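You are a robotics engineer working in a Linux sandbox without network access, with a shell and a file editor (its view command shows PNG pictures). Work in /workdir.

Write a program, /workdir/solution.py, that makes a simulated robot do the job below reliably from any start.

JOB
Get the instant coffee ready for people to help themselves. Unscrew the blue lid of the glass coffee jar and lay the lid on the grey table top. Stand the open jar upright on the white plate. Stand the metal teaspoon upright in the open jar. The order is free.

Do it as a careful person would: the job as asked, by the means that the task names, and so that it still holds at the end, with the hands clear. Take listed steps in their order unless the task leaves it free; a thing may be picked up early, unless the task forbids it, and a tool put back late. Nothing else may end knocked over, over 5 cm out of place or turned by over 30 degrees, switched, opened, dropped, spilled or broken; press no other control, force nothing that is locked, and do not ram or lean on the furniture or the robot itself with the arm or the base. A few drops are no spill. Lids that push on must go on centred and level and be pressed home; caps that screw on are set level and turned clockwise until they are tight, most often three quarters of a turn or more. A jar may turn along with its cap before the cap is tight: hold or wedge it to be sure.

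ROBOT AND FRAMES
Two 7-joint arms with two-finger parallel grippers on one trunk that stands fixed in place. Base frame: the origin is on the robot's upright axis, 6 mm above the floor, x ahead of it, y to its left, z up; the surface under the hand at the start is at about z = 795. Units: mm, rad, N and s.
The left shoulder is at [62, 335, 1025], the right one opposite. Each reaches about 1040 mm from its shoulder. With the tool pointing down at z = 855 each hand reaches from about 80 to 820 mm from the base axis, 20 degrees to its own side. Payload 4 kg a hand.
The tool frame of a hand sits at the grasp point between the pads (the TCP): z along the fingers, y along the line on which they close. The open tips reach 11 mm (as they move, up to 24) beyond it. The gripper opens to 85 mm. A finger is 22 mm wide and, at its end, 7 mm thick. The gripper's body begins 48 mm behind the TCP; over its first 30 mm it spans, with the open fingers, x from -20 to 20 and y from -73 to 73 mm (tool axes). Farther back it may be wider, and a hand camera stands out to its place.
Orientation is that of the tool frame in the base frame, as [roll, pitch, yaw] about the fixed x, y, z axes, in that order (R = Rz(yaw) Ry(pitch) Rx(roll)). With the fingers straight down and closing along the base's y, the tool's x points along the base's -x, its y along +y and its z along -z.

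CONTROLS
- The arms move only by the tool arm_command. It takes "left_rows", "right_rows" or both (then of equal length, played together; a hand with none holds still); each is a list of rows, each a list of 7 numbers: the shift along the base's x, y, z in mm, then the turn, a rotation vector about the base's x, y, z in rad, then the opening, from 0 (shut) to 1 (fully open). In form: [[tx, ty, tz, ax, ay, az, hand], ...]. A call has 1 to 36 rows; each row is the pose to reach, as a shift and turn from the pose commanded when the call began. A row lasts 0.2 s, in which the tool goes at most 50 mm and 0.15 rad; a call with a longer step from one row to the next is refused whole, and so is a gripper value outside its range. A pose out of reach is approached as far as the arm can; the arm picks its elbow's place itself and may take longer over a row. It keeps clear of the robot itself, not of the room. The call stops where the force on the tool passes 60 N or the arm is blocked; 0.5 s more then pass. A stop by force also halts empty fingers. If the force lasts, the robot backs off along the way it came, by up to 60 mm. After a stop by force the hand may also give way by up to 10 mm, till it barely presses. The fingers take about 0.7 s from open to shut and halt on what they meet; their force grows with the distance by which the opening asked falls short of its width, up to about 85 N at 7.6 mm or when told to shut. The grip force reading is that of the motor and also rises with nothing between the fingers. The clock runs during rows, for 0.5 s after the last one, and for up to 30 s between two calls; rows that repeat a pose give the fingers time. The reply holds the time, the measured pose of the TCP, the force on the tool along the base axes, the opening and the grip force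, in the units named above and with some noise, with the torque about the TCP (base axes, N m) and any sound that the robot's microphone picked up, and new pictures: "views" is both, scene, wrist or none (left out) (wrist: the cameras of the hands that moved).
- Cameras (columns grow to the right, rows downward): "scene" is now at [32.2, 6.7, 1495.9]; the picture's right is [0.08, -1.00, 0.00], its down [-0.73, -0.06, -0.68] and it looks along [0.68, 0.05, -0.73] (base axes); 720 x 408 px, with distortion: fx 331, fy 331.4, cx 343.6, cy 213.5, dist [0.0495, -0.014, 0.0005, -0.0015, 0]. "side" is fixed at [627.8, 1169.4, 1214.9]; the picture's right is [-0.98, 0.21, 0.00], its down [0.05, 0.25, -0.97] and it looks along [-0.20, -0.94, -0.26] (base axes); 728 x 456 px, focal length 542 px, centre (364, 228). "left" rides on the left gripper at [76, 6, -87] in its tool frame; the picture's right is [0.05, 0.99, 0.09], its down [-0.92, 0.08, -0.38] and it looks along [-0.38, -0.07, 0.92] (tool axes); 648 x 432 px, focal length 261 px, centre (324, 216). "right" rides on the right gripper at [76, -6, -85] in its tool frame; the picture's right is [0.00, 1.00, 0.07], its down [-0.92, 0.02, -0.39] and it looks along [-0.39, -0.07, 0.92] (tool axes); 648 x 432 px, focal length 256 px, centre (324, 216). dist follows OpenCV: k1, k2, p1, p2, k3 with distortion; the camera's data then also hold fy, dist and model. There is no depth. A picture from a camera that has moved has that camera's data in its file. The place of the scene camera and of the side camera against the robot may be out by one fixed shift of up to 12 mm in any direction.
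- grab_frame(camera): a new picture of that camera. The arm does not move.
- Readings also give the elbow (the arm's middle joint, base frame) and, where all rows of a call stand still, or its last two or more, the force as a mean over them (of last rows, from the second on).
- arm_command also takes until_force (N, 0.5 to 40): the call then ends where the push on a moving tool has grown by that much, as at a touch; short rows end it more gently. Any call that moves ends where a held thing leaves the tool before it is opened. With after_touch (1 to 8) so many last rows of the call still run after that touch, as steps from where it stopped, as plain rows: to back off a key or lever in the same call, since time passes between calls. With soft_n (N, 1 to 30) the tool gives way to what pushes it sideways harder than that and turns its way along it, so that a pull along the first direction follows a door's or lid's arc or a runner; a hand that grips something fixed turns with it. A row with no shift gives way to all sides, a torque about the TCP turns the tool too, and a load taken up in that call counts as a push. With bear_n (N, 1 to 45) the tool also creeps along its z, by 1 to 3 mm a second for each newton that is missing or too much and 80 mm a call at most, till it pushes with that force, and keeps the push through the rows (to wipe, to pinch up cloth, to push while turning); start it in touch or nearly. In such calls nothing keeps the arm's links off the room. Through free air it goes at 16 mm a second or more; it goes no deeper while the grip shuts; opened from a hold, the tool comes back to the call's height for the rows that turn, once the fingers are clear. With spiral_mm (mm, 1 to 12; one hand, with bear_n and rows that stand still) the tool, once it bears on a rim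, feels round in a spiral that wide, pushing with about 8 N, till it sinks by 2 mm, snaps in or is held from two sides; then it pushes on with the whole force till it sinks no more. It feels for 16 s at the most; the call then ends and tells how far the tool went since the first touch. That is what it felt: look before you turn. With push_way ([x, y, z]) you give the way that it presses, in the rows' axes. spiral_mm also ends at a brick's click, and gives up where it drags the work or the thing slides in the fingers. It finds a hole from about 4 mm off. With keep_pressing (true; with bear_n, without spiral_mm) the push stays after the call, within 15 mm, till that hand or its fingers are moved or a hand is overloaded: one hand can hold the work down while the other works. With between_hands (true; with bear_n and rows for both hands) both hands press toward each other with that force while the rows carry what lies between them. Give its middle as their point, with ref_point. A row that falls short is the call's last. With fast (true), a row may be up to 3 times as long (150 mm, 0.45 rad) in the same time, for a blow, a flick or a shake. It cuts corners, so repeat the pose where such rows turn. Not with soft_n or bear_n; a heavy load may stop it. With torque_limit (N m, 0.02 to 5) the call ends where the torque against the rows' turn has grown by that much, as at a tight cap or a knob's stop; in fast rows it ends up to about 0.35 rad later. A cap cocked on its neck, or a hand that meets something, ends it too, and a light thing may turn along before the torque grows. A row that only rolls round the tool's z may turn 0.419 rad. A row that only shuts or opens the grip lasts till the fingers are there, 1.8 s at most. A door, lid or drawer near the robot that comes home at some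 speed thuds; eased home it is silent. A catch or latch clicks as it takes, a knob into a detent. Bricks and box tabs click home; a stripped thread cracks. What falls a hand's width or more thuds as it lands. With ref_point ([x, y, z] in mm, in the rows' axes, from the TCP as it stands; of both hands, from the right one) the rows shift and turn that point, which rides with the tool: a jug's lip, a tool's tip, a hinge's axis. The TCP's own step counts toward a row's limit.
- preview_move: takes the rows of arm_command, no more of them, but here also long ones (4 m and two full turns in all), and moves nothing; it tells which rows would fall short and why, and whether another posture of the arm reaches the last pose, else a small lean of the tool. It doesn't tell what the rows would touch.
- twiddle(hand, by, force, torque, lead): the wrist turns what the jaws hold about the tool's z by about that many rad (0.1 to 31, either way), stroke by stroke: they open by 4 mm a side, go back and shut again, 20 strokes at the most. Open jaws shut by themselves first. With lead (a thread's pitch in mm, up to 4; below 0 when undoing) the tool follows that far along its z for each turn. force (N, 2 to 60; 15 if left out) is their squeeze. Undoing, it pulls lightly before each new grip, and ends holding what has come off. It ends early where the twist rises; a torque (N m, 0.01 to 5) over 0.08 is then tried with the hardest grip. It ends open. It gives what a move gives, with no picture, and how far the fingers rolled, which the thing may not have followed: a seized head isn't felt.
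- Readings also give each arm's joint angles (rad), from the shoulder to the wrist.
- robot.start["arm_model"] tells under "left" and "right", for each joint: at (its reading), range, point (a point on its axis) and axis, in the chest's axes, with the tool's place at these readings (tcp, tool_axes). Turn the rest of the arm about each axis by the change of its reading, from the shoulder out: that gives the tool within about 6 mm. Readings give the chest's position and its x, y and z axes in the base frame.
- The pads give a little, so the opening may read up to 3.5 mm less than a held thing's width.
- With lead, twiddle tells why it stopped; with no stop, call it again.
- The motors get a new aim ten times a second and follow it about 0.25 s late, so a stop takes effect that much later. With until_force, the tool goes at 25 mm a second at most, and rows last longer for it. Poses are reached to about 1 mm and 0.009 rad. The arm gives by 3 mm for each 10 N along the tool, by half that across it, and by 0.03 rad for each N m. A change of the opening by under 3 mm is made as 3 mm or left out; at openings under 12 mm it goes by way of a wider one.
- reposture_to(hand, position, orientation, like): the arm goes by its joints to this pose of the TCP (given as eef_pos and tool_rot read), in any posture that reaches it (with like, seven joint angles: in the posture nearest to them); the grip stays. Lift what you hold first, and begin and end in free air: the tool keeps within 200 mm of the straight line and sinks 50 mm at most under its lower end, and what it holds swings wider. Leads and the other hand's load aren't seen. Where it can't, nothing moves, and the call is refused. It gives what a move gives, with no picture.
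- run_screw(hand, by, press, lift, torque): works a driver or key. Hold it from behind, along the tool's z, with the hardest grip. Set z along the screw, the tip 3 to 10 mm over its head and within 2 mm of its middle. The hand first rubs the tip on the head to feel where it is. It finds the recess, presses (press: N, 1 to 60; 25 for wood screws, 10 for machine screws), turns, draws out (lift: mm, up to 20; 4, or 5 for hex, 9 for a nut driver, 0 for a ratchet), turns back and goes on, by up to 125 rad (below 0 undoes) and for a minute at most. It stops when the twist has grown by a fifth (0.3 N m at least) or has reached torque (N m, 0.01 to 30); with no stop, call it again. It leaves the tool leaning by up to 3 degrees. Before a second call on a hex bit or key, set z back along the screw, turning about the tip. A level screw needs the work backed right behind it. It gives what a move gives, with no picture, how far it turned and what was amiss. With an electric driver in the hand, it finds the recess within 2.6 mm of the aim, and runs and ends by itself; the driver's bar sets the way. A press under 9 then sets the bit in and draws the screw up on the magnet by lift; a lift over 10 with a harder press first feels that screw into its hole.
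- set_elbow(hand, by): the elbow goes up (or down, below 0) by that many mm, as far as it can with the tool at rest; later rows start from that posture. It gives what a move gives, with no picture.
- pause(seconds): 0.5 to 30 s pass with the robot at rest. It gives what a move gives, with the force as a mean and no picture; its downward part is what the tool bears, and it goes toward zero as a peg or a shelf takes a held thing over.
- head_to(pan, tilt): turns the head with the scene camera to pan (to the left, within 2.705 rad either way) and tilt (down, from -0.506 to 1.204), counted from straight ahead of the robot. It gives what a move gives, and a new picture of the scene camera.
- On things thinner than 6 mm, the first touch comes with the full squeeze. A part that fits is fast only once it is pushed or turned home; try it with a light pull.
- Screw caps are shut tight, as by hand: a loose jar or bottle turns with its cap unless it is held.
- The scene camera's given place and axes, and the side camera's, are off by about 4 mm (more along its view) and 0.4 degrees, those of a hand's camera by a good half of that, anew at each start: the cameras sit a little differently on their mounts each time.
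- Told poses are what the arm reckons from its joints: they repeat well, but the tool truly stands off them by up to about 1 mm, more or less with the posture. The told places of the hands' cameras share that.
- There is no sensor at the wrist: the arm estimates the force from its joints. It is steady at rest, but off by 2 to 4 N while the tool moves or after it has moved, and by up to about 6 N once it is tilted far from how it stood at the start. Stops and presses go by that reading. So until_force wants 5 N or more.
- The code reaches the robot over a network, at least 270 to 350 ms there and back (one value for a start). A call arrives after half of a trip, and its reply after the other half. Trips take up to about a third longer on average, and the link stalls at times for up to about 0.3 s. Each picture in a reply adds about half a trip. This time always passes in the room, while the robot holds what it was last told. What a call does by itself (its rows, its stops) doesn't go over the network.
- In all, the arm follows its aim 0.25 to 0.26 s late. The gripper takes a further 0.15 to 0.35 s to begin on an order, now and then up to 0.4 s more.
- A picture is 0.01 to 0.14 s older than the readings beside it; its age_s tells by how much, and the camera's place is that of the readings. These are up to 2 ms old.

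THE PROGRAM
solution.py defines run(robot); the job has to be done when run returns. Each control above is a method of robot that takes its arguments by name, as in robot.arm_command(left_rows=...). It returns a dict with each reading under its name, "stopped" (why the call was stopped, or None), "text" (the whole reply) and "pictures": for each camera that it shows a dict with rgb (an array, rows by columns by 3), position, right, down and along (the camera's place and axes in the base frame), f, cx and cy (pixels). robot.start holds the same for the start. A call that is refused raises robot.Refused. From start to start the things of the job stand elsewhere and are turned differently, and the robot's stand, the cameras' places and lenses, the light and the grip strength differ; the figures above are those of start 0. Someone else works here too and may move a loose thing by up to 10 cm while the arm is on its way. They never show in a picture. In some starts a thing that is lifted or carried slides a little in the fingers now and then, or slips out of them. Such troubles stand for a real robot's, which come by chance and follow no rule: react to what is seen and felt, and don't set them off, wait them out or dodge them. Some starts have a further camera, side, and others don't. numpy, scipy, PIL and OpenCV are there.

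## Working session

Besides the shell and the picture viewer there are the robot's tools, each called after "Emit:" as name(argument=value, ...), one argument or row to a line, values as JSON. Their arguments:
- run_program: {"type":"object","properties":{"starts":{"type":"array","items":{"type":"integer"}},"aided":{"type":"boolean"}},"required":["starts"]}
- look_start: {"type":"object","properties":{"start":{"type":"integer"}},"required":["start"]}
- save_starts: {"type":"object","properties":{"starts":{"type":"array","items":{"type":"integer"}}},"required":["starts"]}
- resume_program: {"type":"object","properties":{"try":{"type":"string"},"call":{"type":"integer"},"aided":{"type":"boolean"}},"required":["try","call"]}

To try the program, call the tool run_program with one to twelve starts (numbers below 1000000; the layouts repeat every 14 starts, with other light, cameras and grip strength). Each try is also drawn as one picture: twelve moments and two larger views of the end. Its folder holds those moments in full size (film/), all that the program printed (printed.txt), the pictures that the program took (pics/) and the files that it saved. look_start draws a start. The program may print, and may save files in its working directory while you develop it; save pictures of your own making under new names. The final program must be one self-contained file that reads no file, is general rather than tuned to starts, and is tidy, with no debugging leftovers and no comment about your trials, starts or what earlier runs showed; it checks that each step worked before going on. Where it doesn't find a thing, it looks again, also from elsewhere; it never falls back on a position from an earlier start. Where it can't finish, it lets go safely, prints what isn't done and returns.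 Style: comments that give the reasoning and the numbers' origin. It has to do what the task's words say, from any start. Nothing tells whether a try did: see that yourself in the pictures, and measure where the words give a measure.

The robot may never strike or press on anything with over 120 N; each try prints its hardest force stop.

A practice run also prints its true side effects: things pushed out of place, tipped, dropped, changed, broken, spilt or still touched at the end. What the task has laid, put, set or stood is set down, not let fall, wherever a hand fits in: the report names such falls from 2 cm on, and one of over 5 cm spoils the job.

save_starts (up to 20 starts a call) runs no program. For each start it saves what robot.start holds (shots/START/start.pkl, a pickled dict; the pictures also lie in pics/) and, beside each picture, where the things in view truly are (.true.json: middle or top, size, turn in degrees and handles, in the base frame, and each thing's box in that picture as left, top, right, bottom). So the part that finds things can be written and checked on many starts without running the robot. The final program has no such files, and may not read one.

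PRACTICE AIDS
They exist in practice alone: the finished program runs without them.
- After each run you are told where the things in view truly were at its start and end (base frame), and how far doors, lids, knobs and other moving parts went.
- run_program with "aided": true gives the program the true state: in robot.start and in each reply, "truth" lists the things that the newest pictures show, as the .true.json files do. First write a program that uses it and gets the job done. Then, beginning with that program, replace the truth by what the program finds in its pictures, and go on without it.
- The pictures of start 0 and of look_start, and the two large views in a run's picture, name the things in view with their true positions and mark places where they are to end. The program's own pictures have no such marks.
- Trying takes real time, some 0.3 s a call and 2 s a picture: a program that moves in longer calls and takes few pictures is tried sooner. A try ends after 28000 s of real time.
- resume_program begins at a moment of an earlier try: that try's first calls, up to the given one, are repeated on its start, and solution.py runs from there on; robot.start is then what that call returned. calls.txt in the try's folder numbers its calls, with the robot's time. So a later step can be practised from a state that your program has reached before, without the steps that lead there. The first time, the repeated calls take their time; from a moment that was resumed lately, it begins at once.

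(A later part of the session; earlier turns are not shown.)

```bash
cd /workdir && sed -n 430,850p src/p4_job.py
```

```text
        raise Setback("the fingers missed the jar")
    scene.publish()


def watch(rig, hand, point, side, slopes, distances, see):
    """Look down at a point with a free hand, from about that side, and from up to three places."""
    poses = []
    for slope, distance, aside in itertools.product(slopes, distances, (0, -0.45, 0.45, -0.9, 0.9)):
        back = heading(side + SIDE[hand] * aside) * np.cos(slope) + UP * np.sin(slope)
        poses.append(make_pose(point + distance * back, -back, UP))
    clear = (pose for pose in poses if rig.feasible(hand, [pose], FULL_OPENING, 70, ())
             and rig.arm_gap(hand, [rig.arms[hand].solve(pose)]) > 80)
    for pose in itertools.islice(clear, 3):
        rig.travel(hand, pose)
        seen = see(rig.look(hand))
        if seen is not None:
            return seen
    return None


def carry_jar(rig, scene, hand, goal):
    """Carry the jar to over a foot, and tell whether that could be done in the present grip."""
    below = rig.held(hand)[:3, 3].copy()
    drop, below[2] = below[2] - scene.jar[2], scene.jar[2]
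    leg = carry_path(rig, hand, rig.angles(hand), shift(-drop * UP) @ rig.tool(hand), below, goal)
    if leg:
        rig.travel(OTHER[hand], stand_pose(OTHER[hand], STANDS[-1]))
        rig.move(hand, leg[0][:1], 12.0)
        rig.move(hand, leg[0][1:-1], 20.0)  # at 100 mm/s a jar that slips out stays on its foot
    return bool(leg)


def set_jar_down(rig, scene, hand, level):
    foot = rig.held(hand)[:3, 3]
    rig.feel(hand, (level - 12 - foot[2]) * UP)  # with no touch by then, it stands and the pads slide on it
    scene.put_jar(np.append(foot[:2], level))
    rig.loads[hand] = ("jar", np.linalg.inv(rig.tool(hand)) @ shift(scene.jar))  # it may have slid in the grip


def jar_to_plate(rig, scene, hand):
    """The plate may be moved while the jar is on its way, so it is looked at once the jar is over it."""
    def see(view):
        return find_plate([view], around(scene.plate), scene.table)

    other = OTHER[hand]
    for _ in range(4):
        if not carry_jar(rig, scene, hand, scene.plate + PLATE_FLOOR * UP):
            break
        side = bearing(-rig.outward(other, scene.plate)) - SIDE[other] * 0.5
        seen = watch(rig, other, scene.plate, side, (1.2, 0.95, 0.75, 0.6), (350, 450), see)
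        if seen is None:
            break
        scene.plate = seen
        note("close_in", "plate", scene)
        scene.publish()
        if apart(rig.held(hand)[:3, 3], scene.plate) < 10:
            set_jar_down(rig, scene, hand, scene.table + PLATE_FLOOR)
            return
    # Here the jar may hang over the plate's rim, so it goes back to near where it came from.
    for foot in sorted(free_feet(rig, scene), key=lambda foot: apart(foot, scene.jar))[:100:10]:
        if carry_jar(rig, scene, hand, foot):
            break
    raise Setback("the plate is not where the jar can be taken")


def serve_jar(rig, scene):
    """Open the jar if it is shut, and stand it on the plate."""
    hand, azimuth, route = plan_jar(rig, scene)
    note("plan_jar", hand, azimuth, route)
    legs = [(foot, apart(foot, before) > 0) for before, foot in zip([scene.jar] + route, route)]
    take_jar(rig, scene, hand, azimuth)
    scene.begun = True
    for foot, carried in legs:
        if carried and apart(foot, scene.plate) < PLATE_WELL:
            jar_to_plate(rig, scene, hand)
        elif carried:
            if not carry_jar(rig, scene, hand, foot):
                raise Setback("the jar cannot be carried on in this grip")
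            set_jar_down(rig, scene, hand, scene.table)
        if scene.jar_shut():
            unscrew(rig, scene, OTHER[hand])
            lay_lid(rig, scene)
    rig.release(hand)
    scene.publish()
    rig.move(hand, [backed(rig.tool(hand), 90)], 15.0)


# ---------------------------------------------------------------------------------------------
# The spoon
# ---------------------------------------------------------------------------------------------

# That far from its end the handle arches high enough to pinch its edges. At 62 mm it does so on
# either face, which is worth 0.3 rad more of lean.
PINCHES = {62: 0.0, 76: 0.3}
PINCH_OPENING = 22
BITE = 26  # how much of the handle the second hand takes; this leaves 25 mm between the hands
BITE_OPENING = 40


def handle_grip(angle, facing):
    """In the spoon's frame: the grip on the handle's flat faces, fingers along it or at that angle."""
    tips = make_pose((BITE - SPOON_LENGTH / 2, 0, 3), heading(0), facing * heading(np.pi / 2))
    return backed(tips @ turn((0, angle, 0), (0, 0, -BITE / 2)), tip_reach(0))


def insertion(rig, hand, jar, spoon_in_tool):
    """Poses that lead the spoon from over the mouth down to 9 mm over the jar's floor; or None.

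    Where the reach asks for it, the spoon leans about the mouth's middle, less and less as the
    bowl goes deeper: it has 20 mm to the wall. The last pose draws the open fingers out again.
    """
    mouth, poses = jar + JAR_HEIGHT * UP, []
    # Deeper than this, the links behind the fingers would meet the rim; sooner if they stand askew.
    bottom = JAR_HEIGHT - JAR_FLOOR - 9 - 25 * abs(spoon_in_tool[0, 0])
    for depth in (-30, 30, 70, 110, bottom - 20):
        middle = 7 if depth < 50 else 3  # over the spoon's underside: first of the bowl, then of the fingers
        tip = make_pose(placed(spoon_in_tool, (SPOON_LENGTH / 2, 0, middle)), spoon_in_tool[:3, 0], heading(0))
        upright = make_pose(mouth - depth * UP, -UP, rig.outward(hand, mouth)) @ np.linalg.inv(tip)
        poses.append(rig.leaning(hand, upright, min(0.55, 20 / max(depth, 1)), mouth))
    if rig.arms[hand].follow(poses) is None:
        return None
    along = poses[-1][:3, :3] @ spoon_in_tool[:3, 0]
    return poses + [shift(20 * along) @ poses[-1]]


def handover(rig, scene, giver, spoon_in_tool, angle, margin):
    """Poses for the giving hand (offer, away) and the taking hand (ready, grip); or None.

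    With the spoon slanting, bowl down, both hands can come from above and meet low over the table.
    """
    taker = OTHER[giver]
    if angle is None:
        return None
    taking_hand = placed(spoon_in_tool @ handle_grip(angle, SIDE[taker]), np.vstack(hand_parts(BITE_OPENING)))
    if cKDTree(taking_hand).query(np.vstack(hand_parts(PINCH_OPENING)))[0].min() < margin:
        return None
    for height, slope, swing, x, y in itertools.product((45, 130, 220), (0.8, 1.1, 0.5), (0, 0.5, -0.5),
                                                        (500, 420, 580), (0, 120, -120)):
        toward = heading(SIDE[taker] * np.pi / 2 + swing)
        along = -toward * np.cos(slope) - UP * np.sin(slope)
        middle = (x, y, scene.table + height + np.sin(slope) * SPOON_LENGTH / 2)
        spoon = make_pose(middle, UP * np.cos(slope) - toward * np.sin(slope), along)
        offer, grip = spoon @ np.linalg.inv(spoon_in_tool), spoon @ handle_grip(angle, SIDE[taker])
        giving, taking = [offer, backed(offer, 100)], [backed(grip, 100), grip]
        if (rig.gap(placed(spoon, SHAPES["spoon"]), ("table",)) > 35 and
                rig.feasible(giver, giving, BITE_OPENING, 35) and rig.feasible(taker, taking, BITE_OPENING, 35)):
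            return giving, taking
    return None


def grip_angle(rig, scene, hand):
    """The least angle between fingers and handle with which the hand reaches into the jar; or None."""
    return next((angle for angle in (0, 0.1, 0.2, 0.3, 0.4)
                 if insertion(rig, hand, scene.jar + 8 * rig.outward(hand, scene.jar),
                              np.linalg.inv(handle_grip(angle, SIDE[hand])))), None)


def pinches(rig, scene, hand):
    """Ways to pick the spoon up, as (lean, poses from above down), the most upright first."""
    floor = scene.spoon[2, 3]
    under = ("table", "plate") if floor > scene.table + 1 else ("table",)
    ways = itertools.product(np.arange(0, 0.56, 0.05), PINCHES)
    for lean, distance in sorted(ways, key=lambda way: way[0] + PINCHES[way[1]]):
        spot = placed(scene.spoon, (distance - SPOON_LENGTH / 2, 0, 0))
        across = bearing(rig.outward(hand, spot)) + np.pi / 2
        grips = [turn(-lean * heading(across + aside), spot)
                 @ backed(make_pose(spot, -UP, facing * scene.spoon[:3, 0]), tip_reach(PINCH_OPENING))
                 for facing in (1, -1) for aside in np.arange(8 if lean else 1) * np.pi / 4]
        for grip in sorted(grips, key=lambda grip: rig.strain(hand, [grip])):
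            lowest = placed(grip, np.vstack(hand_parts(PINCH_OPENING)))[:, 2].min()
            grip = shift((floor - lowest) * UP) @ grip  # a leaning hand lands on a corner
            poses = [rig.above(hand, grip, 90), shift(20 * UP) @ grip, grip]
            if rig.feasible(hand, poses, PINCH_OPENING, 4, under) and rig.feasible(hand, poses[:1], FULL_OPENING, 15):
                yield lean, poses


def best_pinch(rig, scene, hand):
    """Effort and poses of the hand's best way to pick the spoon up: if it can be, one to pass it on from."""
    angle, fallback = grip_angle(rig, scene, OTHER[hand]), (np.inf, None)
    for lean, poses in pinches(rig, scene, hand):
        if handover(rig, scene, hand, np.linalg.inv(poses[-1]) @ scene.spoon, angle, 14):
            return lean + angle, poses
        fallback = min(fallback, (lean + np.pi, poses), key=lambda option: option[0])
    return fallback


def reach_spoon(rig, scene):
    """Bring the better placed hand over the spoon. Gives the hand and the poses down to the pinch."""
    effort, hand = min((best_pinch(rig, scene, hand)[0], hand) for hand in SIDE)
    if not np.isfinite(effort):
        raise Setback("no hand can get at the spoon")

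    def plan():
        return best_pinch(rig, scene, hand)[1]

    def see():  # from here print scores about 0.03, the spoon on print 0.04 or more, on bare top 0.08 or more
        spot = scene.spoon[:3, 3]
        for pose, score in find_spoons([rig.look(hand)], around(spot) & (scene.inside > 0), scene.ground):
            if score > (0.037 if apart(pose[:3, 3], spot) < 10 else 0.06):
                return pose
        return None

    rig.travel(OTHER[hand], stand_pose(OTHER[hand], STANDS[-1]))
    return hand, close_in(rig, scene, hand, "spoon", plan, see)


def pick_spoon(rig, scene):
    def misses(spoon):
        return sum(apart(place, spoon[:3, 3]) < 40 for place in scene.missed_pinches)

    for scene.spoon in sorted(scene.spoons, key=lambda spoon: misses(spoon) // 2):  # twice missed, it may be print
        try:
            hand, (over, near, _) = reach_spoon(rig, scene)
            break
        except Setback as setback:
            print("Setback:", setback)
    else:
        raise Setback("the spoon was not picked up")
    rig.grip(hand, PINCH_OPENING)
    rig.travel(hand, over)
    rig.move(hand, between(over, near, 4)[2:3], 25.0)
    if rig.move(hand, [near], 4.0, TOUCH_FORCE) or not rig.feel(hand, -36 * UP):
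        raise Setback("the fingers did not find the table beside the spoon")
    # The tips shut just clear of the table. After a miss they brush it: on its face, the spoon lies lower.
    rig.move(hand, [shift((-1 if misses(scene.spoon) else 1.5) * UP) @ rig.tool(hand)])
    if not rig.take(hand, "spoon", scene.spoon):
        scene.missed_pinches.append(scene.spoon[:3, 3])
        raise Setback("the fingers missed the spoon")
    rig.move(hand, [near, over], 20.0)


def lay_spoon(rig, scene, hand):
    """Lay the spoon down where the hand that is farther from the jar can pinch it from straight above."""
    shoulder = max((arm.shoulder for arm in rig.arms.values()), key=lambda shoulder: apart(scene.jar, shoulder))
    place, facing = rig.held(hand)[:3, 3], bearing(rig.held(hand)[:, 0])
    costs = apart(AREA, place) + 5 * np.maximum(0, apart(AREA, shoulder) - 680) + 5 * np.maximum(0, 30 - scene.room)
    costs[(scene.inside < 90) | (apart(AREA, place) < 50)] = np.inf
    for _, foot, radius, _ in rig.obstacles[1:]:
        costs[apart(AREA, foot) < radius + SPOON_LENGTH / 2 + 10] = np.inf
    for spot, yaw in itertools.product(cheapest(costs), sorted(np.arange(-3, 3, 0.5), key=abs)):
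        spoon = shift(spot + scene.table * UP) @ turn((facing + yaw) * UP)
        grip = spoon @ np.linalg.inv(rig.loads[hand][1])
        over, near = rig.above(hand, grip, 90), shift(20 * UP) @ grip
        if rig.feasible(hand, [over, near, grip], PINCH_OPENING, 15):
            rig.travel(hand, over)
            if not rig.move(hand, [near], 4.0, TOUCH_FORCE):
                rig.feel(hand, -36 * UP)
            rig.release(hand, PINCH_OPENING)
            rig.move(hand, [near, over], 20.0)
            return
    raise Setback("there is no room to lay the spoon down")


def pass_spoon(rig, giver, giving, taking):
    """Tells whether the other hand got the handle. Either way, the empty hand then goes to rest."""
    taker, (offer, away), (ready, grip) = OTHER[giver], giving, taking
    rig.travel(giver, offer)
    rig.grip(taker, BITE_OPENING)
    rig.travel(taker, ready)
    rig.move(taker, [backed(grip, BITE + 15)], 25.0)
    passed = not rig.move(taker, [grip], 5.0, TOUCH_FORCE) and rig.take(taker, "spoon", rig.held(giver))
    empty, way_out = (giver, away) if passed else (taker, ready)
    rig.release(empty, BITE_OPENING)
    rig.move(empty, [way_out], 20.0)
    rig.travel(empty, stand_pose(empty, STANDS[-1]))
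    return passed


def sight_spoon(rig, hand):
    """The spoon may have swung between the pads, so the other hand looks at its face."""
    other, spoon = OTHER[hand], rig.held(hand)
    pivot = np.array([(BITE - SPOON_LENGTH) / 2, 0, 0])

    def see(view):  # the right swing scores 0.07 or more, the others under 0.05
        fits = [fit_spoon([view], spoon @ turn(swing * UP, pivot)) for swing in np.arange(-0.6, 0.61, 0.15)]
        note("held", [(np.linalg.solve(spoon, pose)[:2, 3], score) for pose, score in fits])
        pose, score = max(fits, key=lambda fit: fit[1])
        return pose if score > 0.06 else None

    face = spoon[:3, 2] * np.sign(spoon[:3, 2] @ -rig.outward(other, spoon[:3, 3]))
    seen = watch(rig, other, spoon[:3, 3], bearing(face), (0.6, 0.35, 0.9), (200, 280, 360), see)
    if seen is not None:  # a slide along the handle is left out: it is the hand that must stop at the rim
        slide = (placed(np.linalg.solve(seen, spoon), pivot) - pivot) * heading(0)
        rig.loads[hand] = ("spoon", np.linalg.solve(rig.tool(hand), seen @ shift(slide)))


def sight_mouth(rig, scene, hand):
    """Check that the jar is under the spoon. This look and the survey are each good to about 4 mm."""
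    seen = find_clear_jar([rig.look(hand)], apart(AREA, scene.jar) < JAR_RADIUS, scene.jar[2])
    if scene.confirms_jar(seen, 9):
        scene.put_jar((seen + scene.jar) / 2)
        note("close_in", "jar", scene)


def lower_spoon(rig, scene, hand, poses):
    if rig.move(hand, poses[1:2], 4.0, TOUCH_FORCE):
        raise Setback("the spoon met the jar's rim")
    sight_mouth(rig, scene, hand)
    scene.spoon_in_jar = True  # with its bowl in the mouth, it can slip nowhere else
    # A touch near the end is the jar's floor. Before that it is the coffee, which gets a second push.
    for _ in range(2):
        below = [pose for pose in poses[2:] if pose[2, 3] < rig.tool(hand)[2, 3]]
        if not rig.move(hand, below, 4.0, 5) or rig.tool(hand)[2, 3] < poses[-1][2, 3] + 25:
            rig.release(hand, 10)  # wider than 16 mm, the fingers would press on the neck
            return
    raise Setback("the spoon did not go down into the jar")


def stand_spoon(rig, scene, hand):
    def plan():
        poses = insertion(rig, hand, scene.jar, rig.loads[hand][1]) if rig.holder("spoon") else None
        if poses is None:
            raise Setback("the spoon cannot be brought over the jar")
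        return poses

    rig.travel(hand, plan()[0])
    sight_spoon(rig, hand)
    sight_mouth(rig, scene, hand)
    poses = plan()
    rig.move(hand, poses[:1], 10.0)
    try:
        lower_spoon(rig, scene, hand, poses)
    finally:  # out by the same way, with the spoon if it is still held
        scene.spoon_in_jar &= not rig.holder("spoon")
        rig.move(hand, [pose for pose in poses[:0:-1] if pose[2, 3] > rig.tool(hand)[2, 3]] + poses[:1], 8.0)


def serve_spoon(rig, scene):
    if not rig.holder("spoon"):
        pick_spoon(rig, scene)
    hand = rig.holder("spoon")
    if hand and rig.loads[hand][1][2, 0] < 0.7:  # it lies across the fingers, not along them
        poses = handover(rig, scene, hand, rig.loads[hand][1], grip_angle(rig, scene, OTHER[hand]), 8)
        if poses is None or not pass_spoon(rig, hand, *poses):
            lay_spoon(rig, scene, hand)
            raise Setback("the spoon could not be passed on as it was held")
    if not rig.holder("spoon"):
        raise Setback("the spoon has slipped out")
    stand_spoon(rig, scene, rig.holder("spoon"))


# ---------------------------------------------------------------------------------------------
# The job
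# ---------------------------------------------------------------------------------------------

ROUNDS = 20
TRIES = 8  # for each step


def clear_hands(rig, scene):
    """From any state to the hands at rest. The jar is set down; a lid or spoon stays in hand."""
    hands = sorted(SIDE, key=lambda hand: -rig.tool(hand)[2, 3])  # the upper one first
    for hand in hands:
        if rig.holder("jar") == hand:
            set_jar_down(rig, scene, hand, scene.table)
            rig.release(hand)
        elif hand not in rig.loads and rig.asked[hand] == 0:
            rig.release(hand, FULL_OPENING if rig.width(hand) > 40 else rig.width(hand) + 10)
        if scene.table is not None:
            scene.publish()
        if min(rig.gap(np.vstack(rig.parts(hand)[:-1])), rig.arm_gap(hand, [rig.angles(hand)])) < 30:
            way_out = (rig.leaning(hand, backed(rig.tool(hand), distance), 0.3) for distance in (80, 60, 40, 20))
            rig.move(hand, [next((pose for pose in way_out if pose is not None), rig.tool(hand))], 15.0)
    for hand in hands:
        rig.travel(hand, stand_pose(hand, STANDS[-1]))
        if hand not in rig.loads and rig.width(hand) < FULL_OPENING - 1:
            rig.release(hand)


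def missing_steps(rig, scene):
    """What is not done, each with its step, or with None where the step cannot be begun.
    A thing that is still in hand is dealt with first."""
    found = scene.jar is not None and scene.plate is not None
    opened = found and not scene.jar_shut()
    lid_loose = opened and scene.lid is not None
    served = opened and scene.jar_on_plate(WELL_PLAY)
    steps = (
        ("lid", "the lid was not laid on the table top", scene.lid_on_table(), lid_loose, move_lid),
        ("jar", "the jar does not stand open on the plate", served, found, serve_jar),
        ("spoon", "the spoon was not stood in the jar", scene.spoon_in_jar, served and scene.spoons, serve_spoon))
    return {text: step if opened and rig.holder(name) or ready and not rig.loads else None
            for name, text, done, ready, step in steps if not done}


def put_down_loads(rig, scene):
    """On giving up: lower whatever is still in hand until it touches, and let go there."""
    for hand in list(rig.loads):
        rest = rig.tool(hand)
        rig.move(hand, [shift((scene.table - rest[2, 3]) * UP) @ rest], 5.0, TOUCH_FORCE)
        rig.release(hand)
        rig.move(hand, [rest])


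def run(robot):
    rig = Rig(robot)
    scene = Scene(rig)
    rig.call("head_to", pan=0.0, tilt=0.95)  # the whole table is then in the head's picture
    missing, tried = {"the table could not be surveyed": None}, []
    for round_number in range(ROUNDS):
        try:
            clear_hands(rig, scene)
            scene.survey(not scene.spoon_in_jar and not rig.holder("spoon"))
            note("survey", scene)
            missing = missing_steps(rig, scene)
            if not missing:
                print("Done: the lid lies on the table, and the jar stands on the plate with the spoon in it.")
                return
            step = next((step for step in missing.values() if step and tried.count(step) < TRIES), None)
            tried.append(step)
            if round_number == ROUNDS - 1 or tried[-len(ELSEWHERE):] == [None] * len(ELSEWHERE):
                break  # no round is left to check a step, or no survey from any stand has shown a way on
            if step:
                step(rig, scene)
        except (Setback, robot.Refused) as setback:
            print("Setback:", setback)
    for last_resort in (put_down_loads, clear_hands):
        try:
            last_resort(rig, scene)
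        except (Setback, robot.Refused) as setback:
            print("Setback:", setback)
    print("Not done:", "; ".join(missing))
```

```bash
cd /workdir && cat dev/moves.py; echo ------; cat dev/t_tr3.py; echo ------; cat dev/wrap.py; echo -----; cat dev/rep.py; cat mk.sh fin.sh lg.sh
```

```text
# things that moved while no hand held them
exec(open('/workdir/dev/off.py').read())
np.set_printoptions(precision=0)
for f in sorted(glob.glob('/workdir/runs/0*/rec.pkl')):
    name=f.split('/')[-2]
    if name<sys.argv[1]: continue
    rec=pickle.load(open(f,'rb')); st=rec[0][2]; prev=st; T={}; W={int(l.split()[0][1:]):l.split()[2] for l in open(f[:-7]+'log.txt') if l[0]=='#'}; lastflip=-9
    for i,(c,k,o) in enumerate(rec):
        if not isinstance(o,dict) or name=='020_start38' and i>224: continue
        cur=o if 'left_eef_pos' in o else prev
        if c=='reposture_to' and prev[k['hand']+'_joint angles'][5]*cur[k['hand']+'_joint angles'][5]<0: lastflip=i
        for t in o.get('truth') or []:
            n=t['name']; old=T.get(n); T[n]=(t,i)
            if old and n in('coffee jar','side plate','teaspoon','mug','blank paper block') and apart(t['centre'],old[0]['centre'])>2.5:
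                S=[r[2] for r in rec[old[1]-1:i+1] if isinstance(r[2],dict) and 'left_eef_pos' in r[2]]
                lo,hi={'coffee jar':(69,84),'teaspoon':(1,14)}.get(n,(0,0))
                if any(lo<s[h+'_grip_width']<hi for s in S for h in SIDE): continue
                print(name,f'{old[1]}-{i}',W.get(i,'')[-28:],n[-5:],np.subtract(t['centre'],old[0]['centre'])[:2],'dyaw%.0f'%(t['yaw']-old[0]['yaw']),'FLIP' if lastflip>old[1] else '')
        prev=cur
------
exec(open('/workdir/dev/off.py').read())
np.set_printoptions(precision=2)
for f in sorted(glob.glob('/workdir/runs/0*/rec.pkl')):
    name=f.split('/')[-2]
    if name<'016': continue
    rec=pickle.load(open(f,'rb')); st=rec[0][2]
    if 'arm_model' not in st: continue
    arms={h:Arm(st,h) for h in SIDE}; prev=st
    for i,(c,k,o) in enumerate(rec):
        if not isinstance(o,dict): continue
        if c=='reposture_to' and o['stopped']:
            h=k['hand']; A=arms[h]; a,b,g=[np.array(x) for x in (prev[h+'_joint angles'],o[h+'_joint angles'],k['like'])]
            Ta,Tb,Tg=[A.chain(q)[1] for q in (a,b,g)]; w=(Tg-Ta)[:3,3]; s=(Tb-Ta)[:3,3]@w/(w@w); off=(Tb-Ta)[:3,3]-s*w
            S=np.linspace(0,1,101); C=[Ta]+between(Ta,Tg,100); r=[np.linalg.norm(turn_between(p,Tb)) for p in C]
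            J=[A.chain(q)[1] for q in np.linspace(a,g,101)]; dj=[np.linalg.norm((p-Tb)[:3,3]) for p in J]; rj=[np.linalg.norm(turn_between(p,Tb)) for p in J]
            print(name,i,'len%.0f rot%.2f | line s%.2f off'%(np.linalg.norm(w),np.linalg.norm(turn_between(Ta,Tg)),s),off.round(),'slerp s%.2f err%.2f'%(S[np.argmin(r)],min(r)),'| joint s%.2f d%.0f, rot s%.2f err%.2f'%(S[np.argmin(dj)],min(dj),S[np.argmin(rj)],min(rj)))
        if 'left_eef_pos' in o: prev=o
------


# ======================= development wrapper (not part of the final program) =======================
import pickle, time, traceback
np.set_printoptions(precision=1, suppress=True, linewidth=250, legacy='1.25')
_LOG = open('log.txt', 'w') if not globals().get('OFFLINE') else None
_TRUTH = {}
def _fmt(x):
    if isinstance(x, (float, np.floating)): return '%.2f' % x
    if isinstance(x, (list, tuple)): return '(' + ' '.join(map(_fmt, x)) + ')'
    return str(x)
def _err(scene, name):
    t = _TRUTH.get({'jar': 'coffee jar', 'plate': 'side plate', 'spoon': 'teaspoon'}.get(name, name)); v = getattr(scene, name)
    if v is None: return name + ' None'
    p = v[:3, 3] if v.ndim == 2 else v
    if not t: return f'{name} {p}' + (' yaw %.0f' % np.degrees(bearing(v[:, 0])) if v.ndim == 2 else '')
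    return f"{name} {p} err {p - np.array(t['centre'][:2] + [t['foot_top_z'][0]])}" + (' dyaw %.0f' % np.degrees(wrap(bearing(v[:, 0]) - np.radians(t['yaw']))) if v.ndim == 2 else '')
def note(*a):
    if a[0] == 'survey': a = ('SURVEY z', a[1].table, *[_err(a[1], n) + ';' for n in ('jar', 'lid', 'plate', 'spoon', 'mug')])
    if a[0] == 'close_in': a = ('CLOSE', _err(a[2], a[1]))
    print(' '.join(map(_fmt, a)), file=_LOG, flush=True)
class _Spy:
    def __init__(s, r): s.r = r; s.start = r.start; s.Refused = r.Refused; s.n = 0; s.rec = [('start', {}, s.pack(r.start))]; s.see(r.start)
    def pack(s, o):
        o = dict(o); o['pictures'] = {k: dict(v, rgb=cv2.imencode('.png', v['rgb'])[1].tobytes()) for k, v in (o.get('pictures') or {}).items()}; return o
    def see(s, o):
        for t in o.get('truth') or []:
            old = _TRUTH.get(t['name']); _TRUTH[t['name']] = t
            if 'centre' in t and old and (np.abs(np.subtract(t['centre'], old['centre'])).max() > 2 or abs(t.get('tilt', 0) - old.get('tilt', 0)) > 2): note('   TRUTH', t['name'], t['centre'], t.get('yaw'), t.get('tilt'))
    def __getattr__(s, name):
        def f(**k):
            s.n += 1
            try: o = getattr(s.r, name)(**k)
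            except s.r.Refused as e:
                note(f'#{s.n}', name, 'REFUSED', str(e)[:200]); s.rec.append((name, k, str(e))); raise
            s.rec.append((name, k, s.pack(o)))
            h = k.get('hand') or ('left' if 'left_rows' in k else 'right'); who = '/'.join(x.name for x in traceback.extract_stack()[-5:-1] if x.name not in ('call', 'run', '_real_run'))
            if 'time_s' in o:
                note(f'#{s.n} t{o["time_s"]:.0f}', who, h[0].upper(), np.array(o[h + '_eef_pos']), 'F', np.array(o[h + '_ft_force']), 'w', o[h + '_grip_width'], o[h + '_grasp_force'], 'q', np.array(o[h + '_joint angles']), 'STOP ' + o['stopped'][:150] if o['stopped'] else '', *[f'{x}={o[x]}' for x in o if 'sound' in x or 'hear' in x])
            else: note(f'#{s.n}', name, k)
            s.see(o)
            return o
        return f
_real_run = run
def run(robot):
    spy = _Spy(robot); t0 = time.time(); c0 = time.process_time()
    try: _real_run(spy)
    finally:
        pickle.dump(spy.rec, open('rec.pkl', 'wb')); print('calls', spy.n, 'real %.0f cpu %.0f' % (time.time() - t0, time.process_time() - c0))
-----
# replay helpers: views of a recorded try
import pickle,glob,time,sys,os
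OFFLINE=True
exec(open('/workdir/dev/off.py').read())
class Rec:
    def __init__(s,name):
        s.name=name; s.rec=pickle.load(open(f'/workdir/runs/{name}/rec.pkl','rb')); s.start=s.rec[0][2]; s.rig=Rig(s)
        s.frames=[i for i,r in enumerate(s.rec) if r[0]=='grab_frame']
        s.n=[s.cam(i) for i in s.frames].index('scene')
        for h in SIDE:
            sh=[s.shot(i) for i in s.frames[:s.n] if s.cam(i)==h]
            s.rig.camera_error[h]=camera_error([(a,c) for a,b,c in sh])
    def cam(s,i): return s.rec[i][1]['camera']
    def state(s,i): return next(r[2] for r in s.rec[i::-1] if isinstance(r[2],dict) and 'time_s' in r[2] and 'left_eef_pos' in r[2])
    def pic(s,i):
        p=dict(s.rec[i][2]['pictures'][s.cam(i)]); p['rgb']=cv2.imdecode(np.frombuffer(p['rgb'],np.uint8),1); return p
    def grab_frame(s,camera): return {'pictures':{camera:s.pic(s.i)}}
    def shot(s,i): s.i=i; s.rig.state=s.state(i); return s.rig.shoot(s.cam(i))
    def view(s,i): return s.rig.look(s.cam(i),s.shot(i))
    def truth(s,i):
        T={}
        for r in s.rec[:i+1]:
            if isinstance(r[2],dict):
                for t in r[2].get('truth') or []: T[t['name']]=t
        return T
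    def foot(s,i,name):
        t=s.truth(i)[{'jar':'coffee jar','plate':'side plate','spoon':'teaspoon'}.get(name,name)]; return np.array(t['centre'][:2]+[t['foot_top_z'][0]])
    def who(s):
        # call number -> calling functions of the next call with readings
        return {int(l.split()[0][1:]):l for l in open(f'/workdir/runs/{s.name}/log.txt') if l.startswith('#')}

    def surveys(s):
        F=s.frames; return [F[k-s.n:k+1] for k in range(s.n,len(F)) if s.cam(F[k])=='scene']
    def crop(s,i,c,rad=110,n=300,marks=(),mask=False):
        V=s.view(i); im=s.pic(i)['rgb']; p=V.project(c)
        if not np.isfinite(p).all(): return np.zeros((n,n,3),np.uint8)
        if mask: m=np.isnan(V.grey); im[m]=im[m]//2+np.array([0,60,0],np.uint8)
        k=n/2/(rad*V.focal[0]/((c-V.origin)@V.axes[2]))
        o=cv2.warpAffine(im,np.array([[k,0,n/2-k*p[0]],[0,k,n/2-k*p[1]]]),(n,n),flags=cv2.INTER_CUBIC)
        for pts,col in marks:
            for q in (V.project(pts)-p)*k+n/2:
                if np.isfinite(q).all(): cv2.circle(o,tuple(np.round(q).astype(int)),0,col,-1)
        cv2.putText(o,f'{s.name[-7:]} {i}',(2,10),0,.35,(255,255,0)); return o
def save(rows,f='/tmp/a.png'): cv2.imwrite(f,np.vstack([np.hstack(r) for r in rows])[...,::-1])
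#!/bin/sh
cd /workdir; cat src/p[0-9]*.py dev/wrap.py > solution.py; python -m py_compile solution.py
#!/bin/sh
cd /workdir; cat src/p[0-9]*.py | grep -v '^ *note(' > solution.py; python -m py_compile solution.py; awk 'length>120{print FILENAME": "FNR": "length}' solution.py; python -m pyflakes solution.py 2>/dev/null; wc -l solution.py
#!/bin/sh
# lg.sh run from to : compact log between call numbers
awk -v a=$2 -v b=$3 '/^#/{n=substr($1,2)+0} n>=a&&n<=b' /workdir/runs/$1/log.txt | grep -v "survey/travel" | sed -E 's/ q \[[^]]*\]//; s/the force on the tool changed.*/force/; s/; the commanded pose.*//; s/stopped //; s/grab_frame \{.camera.: /pic /; s/\.00//g; s/  +/ /g; s/\[ /[/g; s/serve_[a-z]*\///' | cut -c1-${4:-170}
```

```bash
cd /workdir && cat dev/fake.py; python dev/moves.py 012 | head -50
```

```text
# kinematic dry run of the planner on true and random layouts
import sys,json
OFFLINE=True
exec(open('/workdir/dev/off.py').read())
def note(*a):
    if a[0]=='plan_jar': W['log'].append(f"H={a[1][0]} az{a[2]:.1f} {['plate' if apart(p,W['plate'])<1 else 'stay' if apart(p,W['jar'])<1 else str(p[:2]) for p in a[3]]}")
ST=pickle.load(open('/workdir/shots/0/start.pkl','rb')); W={}
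class Fake:
    class Refused(Exception): pass
    def __init__(s):
        s.start=dict(ST); s.s=dict(ST); s.arms={h:Arm(ST,h) for h in SIDE}; s.n=0
        for a in s.arms.values(): a.low=a.low-.15; a.high=a.high+.15
    def put(s,h,T,q):
        s.s=dict(s.s); s.s[h+'_eef_pos']=T[:3,3].tolist(); s.s[h+'_tool_rot']=Rotation.from_matrix(T[:3,:3]).as_euler('xyz'); s.s[h+'_joint angles']=q; s.s['stopped']=None
    def reposture_to(s,hand,position,orientation,like):
        s.n+=1; s.put(hand,s.arms[hand].chain(np.array(like))[1],like); return s.s
    def head_to(s,**k): return s.s
    def twiddle(s,hand,**k): s.s=dict(s.s,stopped=None); return s.s
    def arm_command(s,until_force=None,**k):
        s.n+=1; h='left' if 'left_rows' in k else 'right'; rig=W['rig']; T0=rig.tool(h)
        for r in k[h+'_rows']:
            T=shift(r[:3])@turn(r[3:6],T0[:3,3])@T0; q=s.arms[h].solve(T,s.s[h+'_joint angles'])
            if q is None: W['log'].append('!rowreach:'+sys._getframe(3).f_code.co_name); q=s.s[h+'_joint angles']
            elif np.abs(q-s.s[h+'_joint angles']).max()>.5: W['log'].append('!jump:'+sys._getframe(3).f_code.co_name)
            s.put(h,T,q)
            low=placed(T,np.vstack(hand_parts(round(rig.width(h))))); fl=W['z']
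            if h in rig.loads:
                low=np.vstack([low,placed(T@rig.loads[h][1],SHAPES[rig.loads[h][0]])]); fl+=5*(apart(T[:3,3],W['plate'])<60)
            if until_force and low[:,2].min()<fl-1 and r[2]<0: s.s['stopped']='force'; break
        w=r[6]*85; f=sys._getframe(3)
        if w>0: s.s[h+'_grip_width']=w
        elif f.f_code.co_name=='take': s.s[h+'_grip_width']={'jar':75,'lid':65,'spoon':5}[f.f_locals['name']]
        return s.s
def rect(c,a,d,w): return np.minimum(d/2-np.abs((AREA-c)@heading(a)),w/2-np.abs((AREA-c)@heading(a+np.pi/2)))
def fake_survey(self,*a):
    W['rig']=self.rig
    if self.table is None:
        self.table=W['z']; self.jar=W['jar']; self.lid=W['jar']+141*UP; self.plate=W['plate']; self.mug=W['mug']; self.spoon=W['spoon']; self.spoons=[self.spoon]
        self.inside=rect(W['T'][:3,3],W['a'],600,1200)
    r=self.inside-4
    for p in W['papers']: r=np.minimum(r,-rect(p,W['a'],279,216)-8)
    for p,rad in((self.plate,125),(self.jar,65),(self.mug[:3,3],70)): r=np.minimum(r,apart(AREA,p)-rad)
    self.room=np.minimum(r,self.from_spoon(AREA)-22); self.ever_room=np.maximum(self.ever_room,self.room); self.publish(); W['scene']=self
Scene.survey=fake_survey
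Rig.look=Rig.shoot=lambda *a:None
_i=Rig.__init__
def init(self,r): _i(self,r); W['rig']=self
Rig.__init__=init
find_lid=lambda *a:W['scene'].lid
find_clear_jar=find_jar=lambda *a:W['scene'].jar
find_plate=lambda *a:W['scene'].plate
find_spoons=lambda *a:[(W['scene'].spoon,1)]
fit_spoon=lambda v,g:(W['rig'].held(W['rig'].holder('spoon')),1)
_pp=pass_spoon
def pass_spoon(rig,g,*a):
    W['log'].append('A=%s lean%.2f beta%s'%(g[0],np.arccos(min(1,-rig.loads[g][1][2,2])),grip_angle(rig,W['scene'],OTHER[g]))); return _pp(rig,g,*a)
_fs=lay_spoon; _rel=Rig.release; _w=watch
def rel(self,h,*a):
    if h in self.loads: W['last']=self.held(h)
    _rel(self,h,*a)
Rig.release=rel
def lay_spoon(rig,scene,h):
    _fs(rig,scene,h); scene.spoon=shift(np.append(W['last'][:2,3],scene.table))@turn(bearing(W['last'][:,0])*UP); scene.spoons=[scene.spoon]; W['log'].append(f'FETCH {h[0]} {scene.spoon[:2,3]}')
def watch(*a):
    r=_w(*a)
    if r is None: W['log'].append('!nowatch%d'%len(a[4]))
    return r
def print(*a): W['log'].append(' '.join(map(str,a))[:60])
def layout(seed):
    g=np.random.default_rng(seed); u=g.uniform; z=u(788,808)
    while True:
        a=np.radians(u(-7,7))+np.pi*(g.random()<.25); T=shift((u(450,625),u(-125,100),z))@turn(a*UP)
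        P=dict(jar=(u(60,240),u(-240,200)),plate=(u(150,207),u(30,380)),mug=(u(125,246),u(-510,-375)),spoon=(u(75,250),u(-330,0)))
        P={k:placed(T,(*v,0)) for k,v in P.items()}; S=shift(P['spoon'])@turn(u(0,7)*UP); e=placed(S,[(-70,0,0),(70,0,0)]); M=shift(P['mug'])@turn(u(0,7)*UP)
        if apart(P['jar'],P['plate'])>190 and apart(P['jar'],P['mug'])>160 and from_line(P['jar'],*e)>80 and from_line(P['plate'],*e)>115 and from_line(P['mug'],*e)>95 and max(apart(p,(0,0)) for k,p in P.items() if k!='mug')<880: break
    if seed>=1000:
        while True:
            P['spoon']=placed(T,(u(-200,250),u(-100,500),0)); S=shift(P['spoon'])@turn(u(0,7)*UP); e=placed(S,[(-70,0,0),(70,0,0)])
            if from_line(P['jar'],*e)>80 and from_line(P['plate'],*e)>105: break
    W.clear(); W.update(P,z=z,T=T,a=a,spoon=S,mug=M,log=[],papers=[placed(T,p) for p in((-120,400,0),(-120,130,0),(u(-120,-20),u(-220,-130),0),(u(-140,-20),-450,0))])
if __name__=='__main__':
  for seed in eval(sys.argv[1]):
    layout(seed); t0=time.time(); f=Fake(); run(f); L=list(dict.fromkeys(W['log']))
    ok=not any(x.startswith(('Set','Not','!')) for x in L)
    if not ok or len(sys.argv)>2: sys.stdout.write(f"{seed} J{W['jar'][:2]} P{W['plate'][:2]} S{W['spoon'][:2,3]}@{np.degrees(bearing(W['spoon'][:,0])):.0f} M{W['mug'][:2,3]} n{f.n} {time.time()-t0:.0f}s "+' | '.join(x[:4] if x.startswith('Done') else x for x in L)+'\n'); sys.stdout.flush()
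012_start3 90-91 clear_hands/travel e jar [36. 29.] dyaw-2 
012_start3 90-91 clear_hands/travel plate [9. 8.] dyaw0 
016_start21 78-79 clear_hands/travel e jar [10. -4.] dyaw0 FLIP
016_start21 107-108 clear_hands/travel e jar [-8. -8.] dyaw10 FLIP
016_start21 107-108 clear_hands/travel plate [-4. -4.] dyaw2 FLIP
016_start21 121-122 serve_jar/take_jar/travel e jar [13. -7.] dyaw15 FLIP
016_start21 137-138 serve_jar/take_jar/travel e jar [26. -3.] dyaw30 FLIP
016_start21 137-138 serve_jar/take_jar/travel plate [ 0. -8.] dyaw4 FLIP
016_start22 40-41 erve_jar/jar_to_plate/travel plate [-13. -44.] dyaw0 
016_start25 60-61 clear_hands/travel e jar [77. 49.] dyaw321 FLIP
016_start27 68-69 serve_spoon/pick_spoon/move spoon [ -5. -38.] dyaw0 
016_start27 69-70 serve_spoon/pick_spoon/move spoon [ -2. -15.] dyaw0 
017_start25 164-165 pick_spoon/take/grip spoon [2. 2.] dyaw8 
017_start25 225-226 pick_spoon/take/grip spoon [1. 3.] dyaw-4 
017_start25 255-256 pick_spoon/take/grip spoon [-2. -2.] dyaw13 
017_start29 52-53 clear_hands/travel e jar [ 8. -5.] dyaw-6 FLIP
019_start34 20-21 serve_jar/take_jar/travel e jar [ -8. -21.] dyaw-6 FLIP
019_start36 75-76 serve_spoon/pick_spoon/move spoon [ 74. -17.] dyaw0 
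019_start36 76-77 pick_spoon/feel/move spoon [ 0. 16.] dyaw-346 
019_start36 77-78 serve_spoon/pick_spoon/move spoon [3. 0.] dyaw0 
019_start40 20-21 serve_jar/take_jar/travel e jar [-11. -12.] dyaw-3 FLIP
019_start41 20-21 serve_jar/take_jar/travel e jar [ -1. -47.] dyaw-3 FLIP
019_start41 95-96 serve_spoon/pick_spoon/move spoon [ 20. -29.] dyaw1 
019_start41 96-97 serve_spoon/pick_spoon/move spoon [ 38. -52.] dyaw4 
020_start35 40-41 clear_hands/travel e jar [ 45. -40.] dyaw-10 FLIP
020_start35 40-41 clear_hands/travel plate [-22. -80.] dyaw1 FLIP
020_start38 43-44 clear_hands/travel e jar [27. 15.] dyaw36 FLIP
020_start38 198-199 serve_jar/take_jar/travel e jar [-13. -22.] dyaw7 FLIP
020_start41 20-21 serve_jar/take_jar/travel e jar [-10. -75.] dyaw15 FLIP
020_start42 74-75 serve_spoon/pick_spoon/move spoon [-11. -40.] dyaw0 
020_start42 75-76 serve_spoon/pick_spoon/move spoon [-13. -44.] dyaw0 
```

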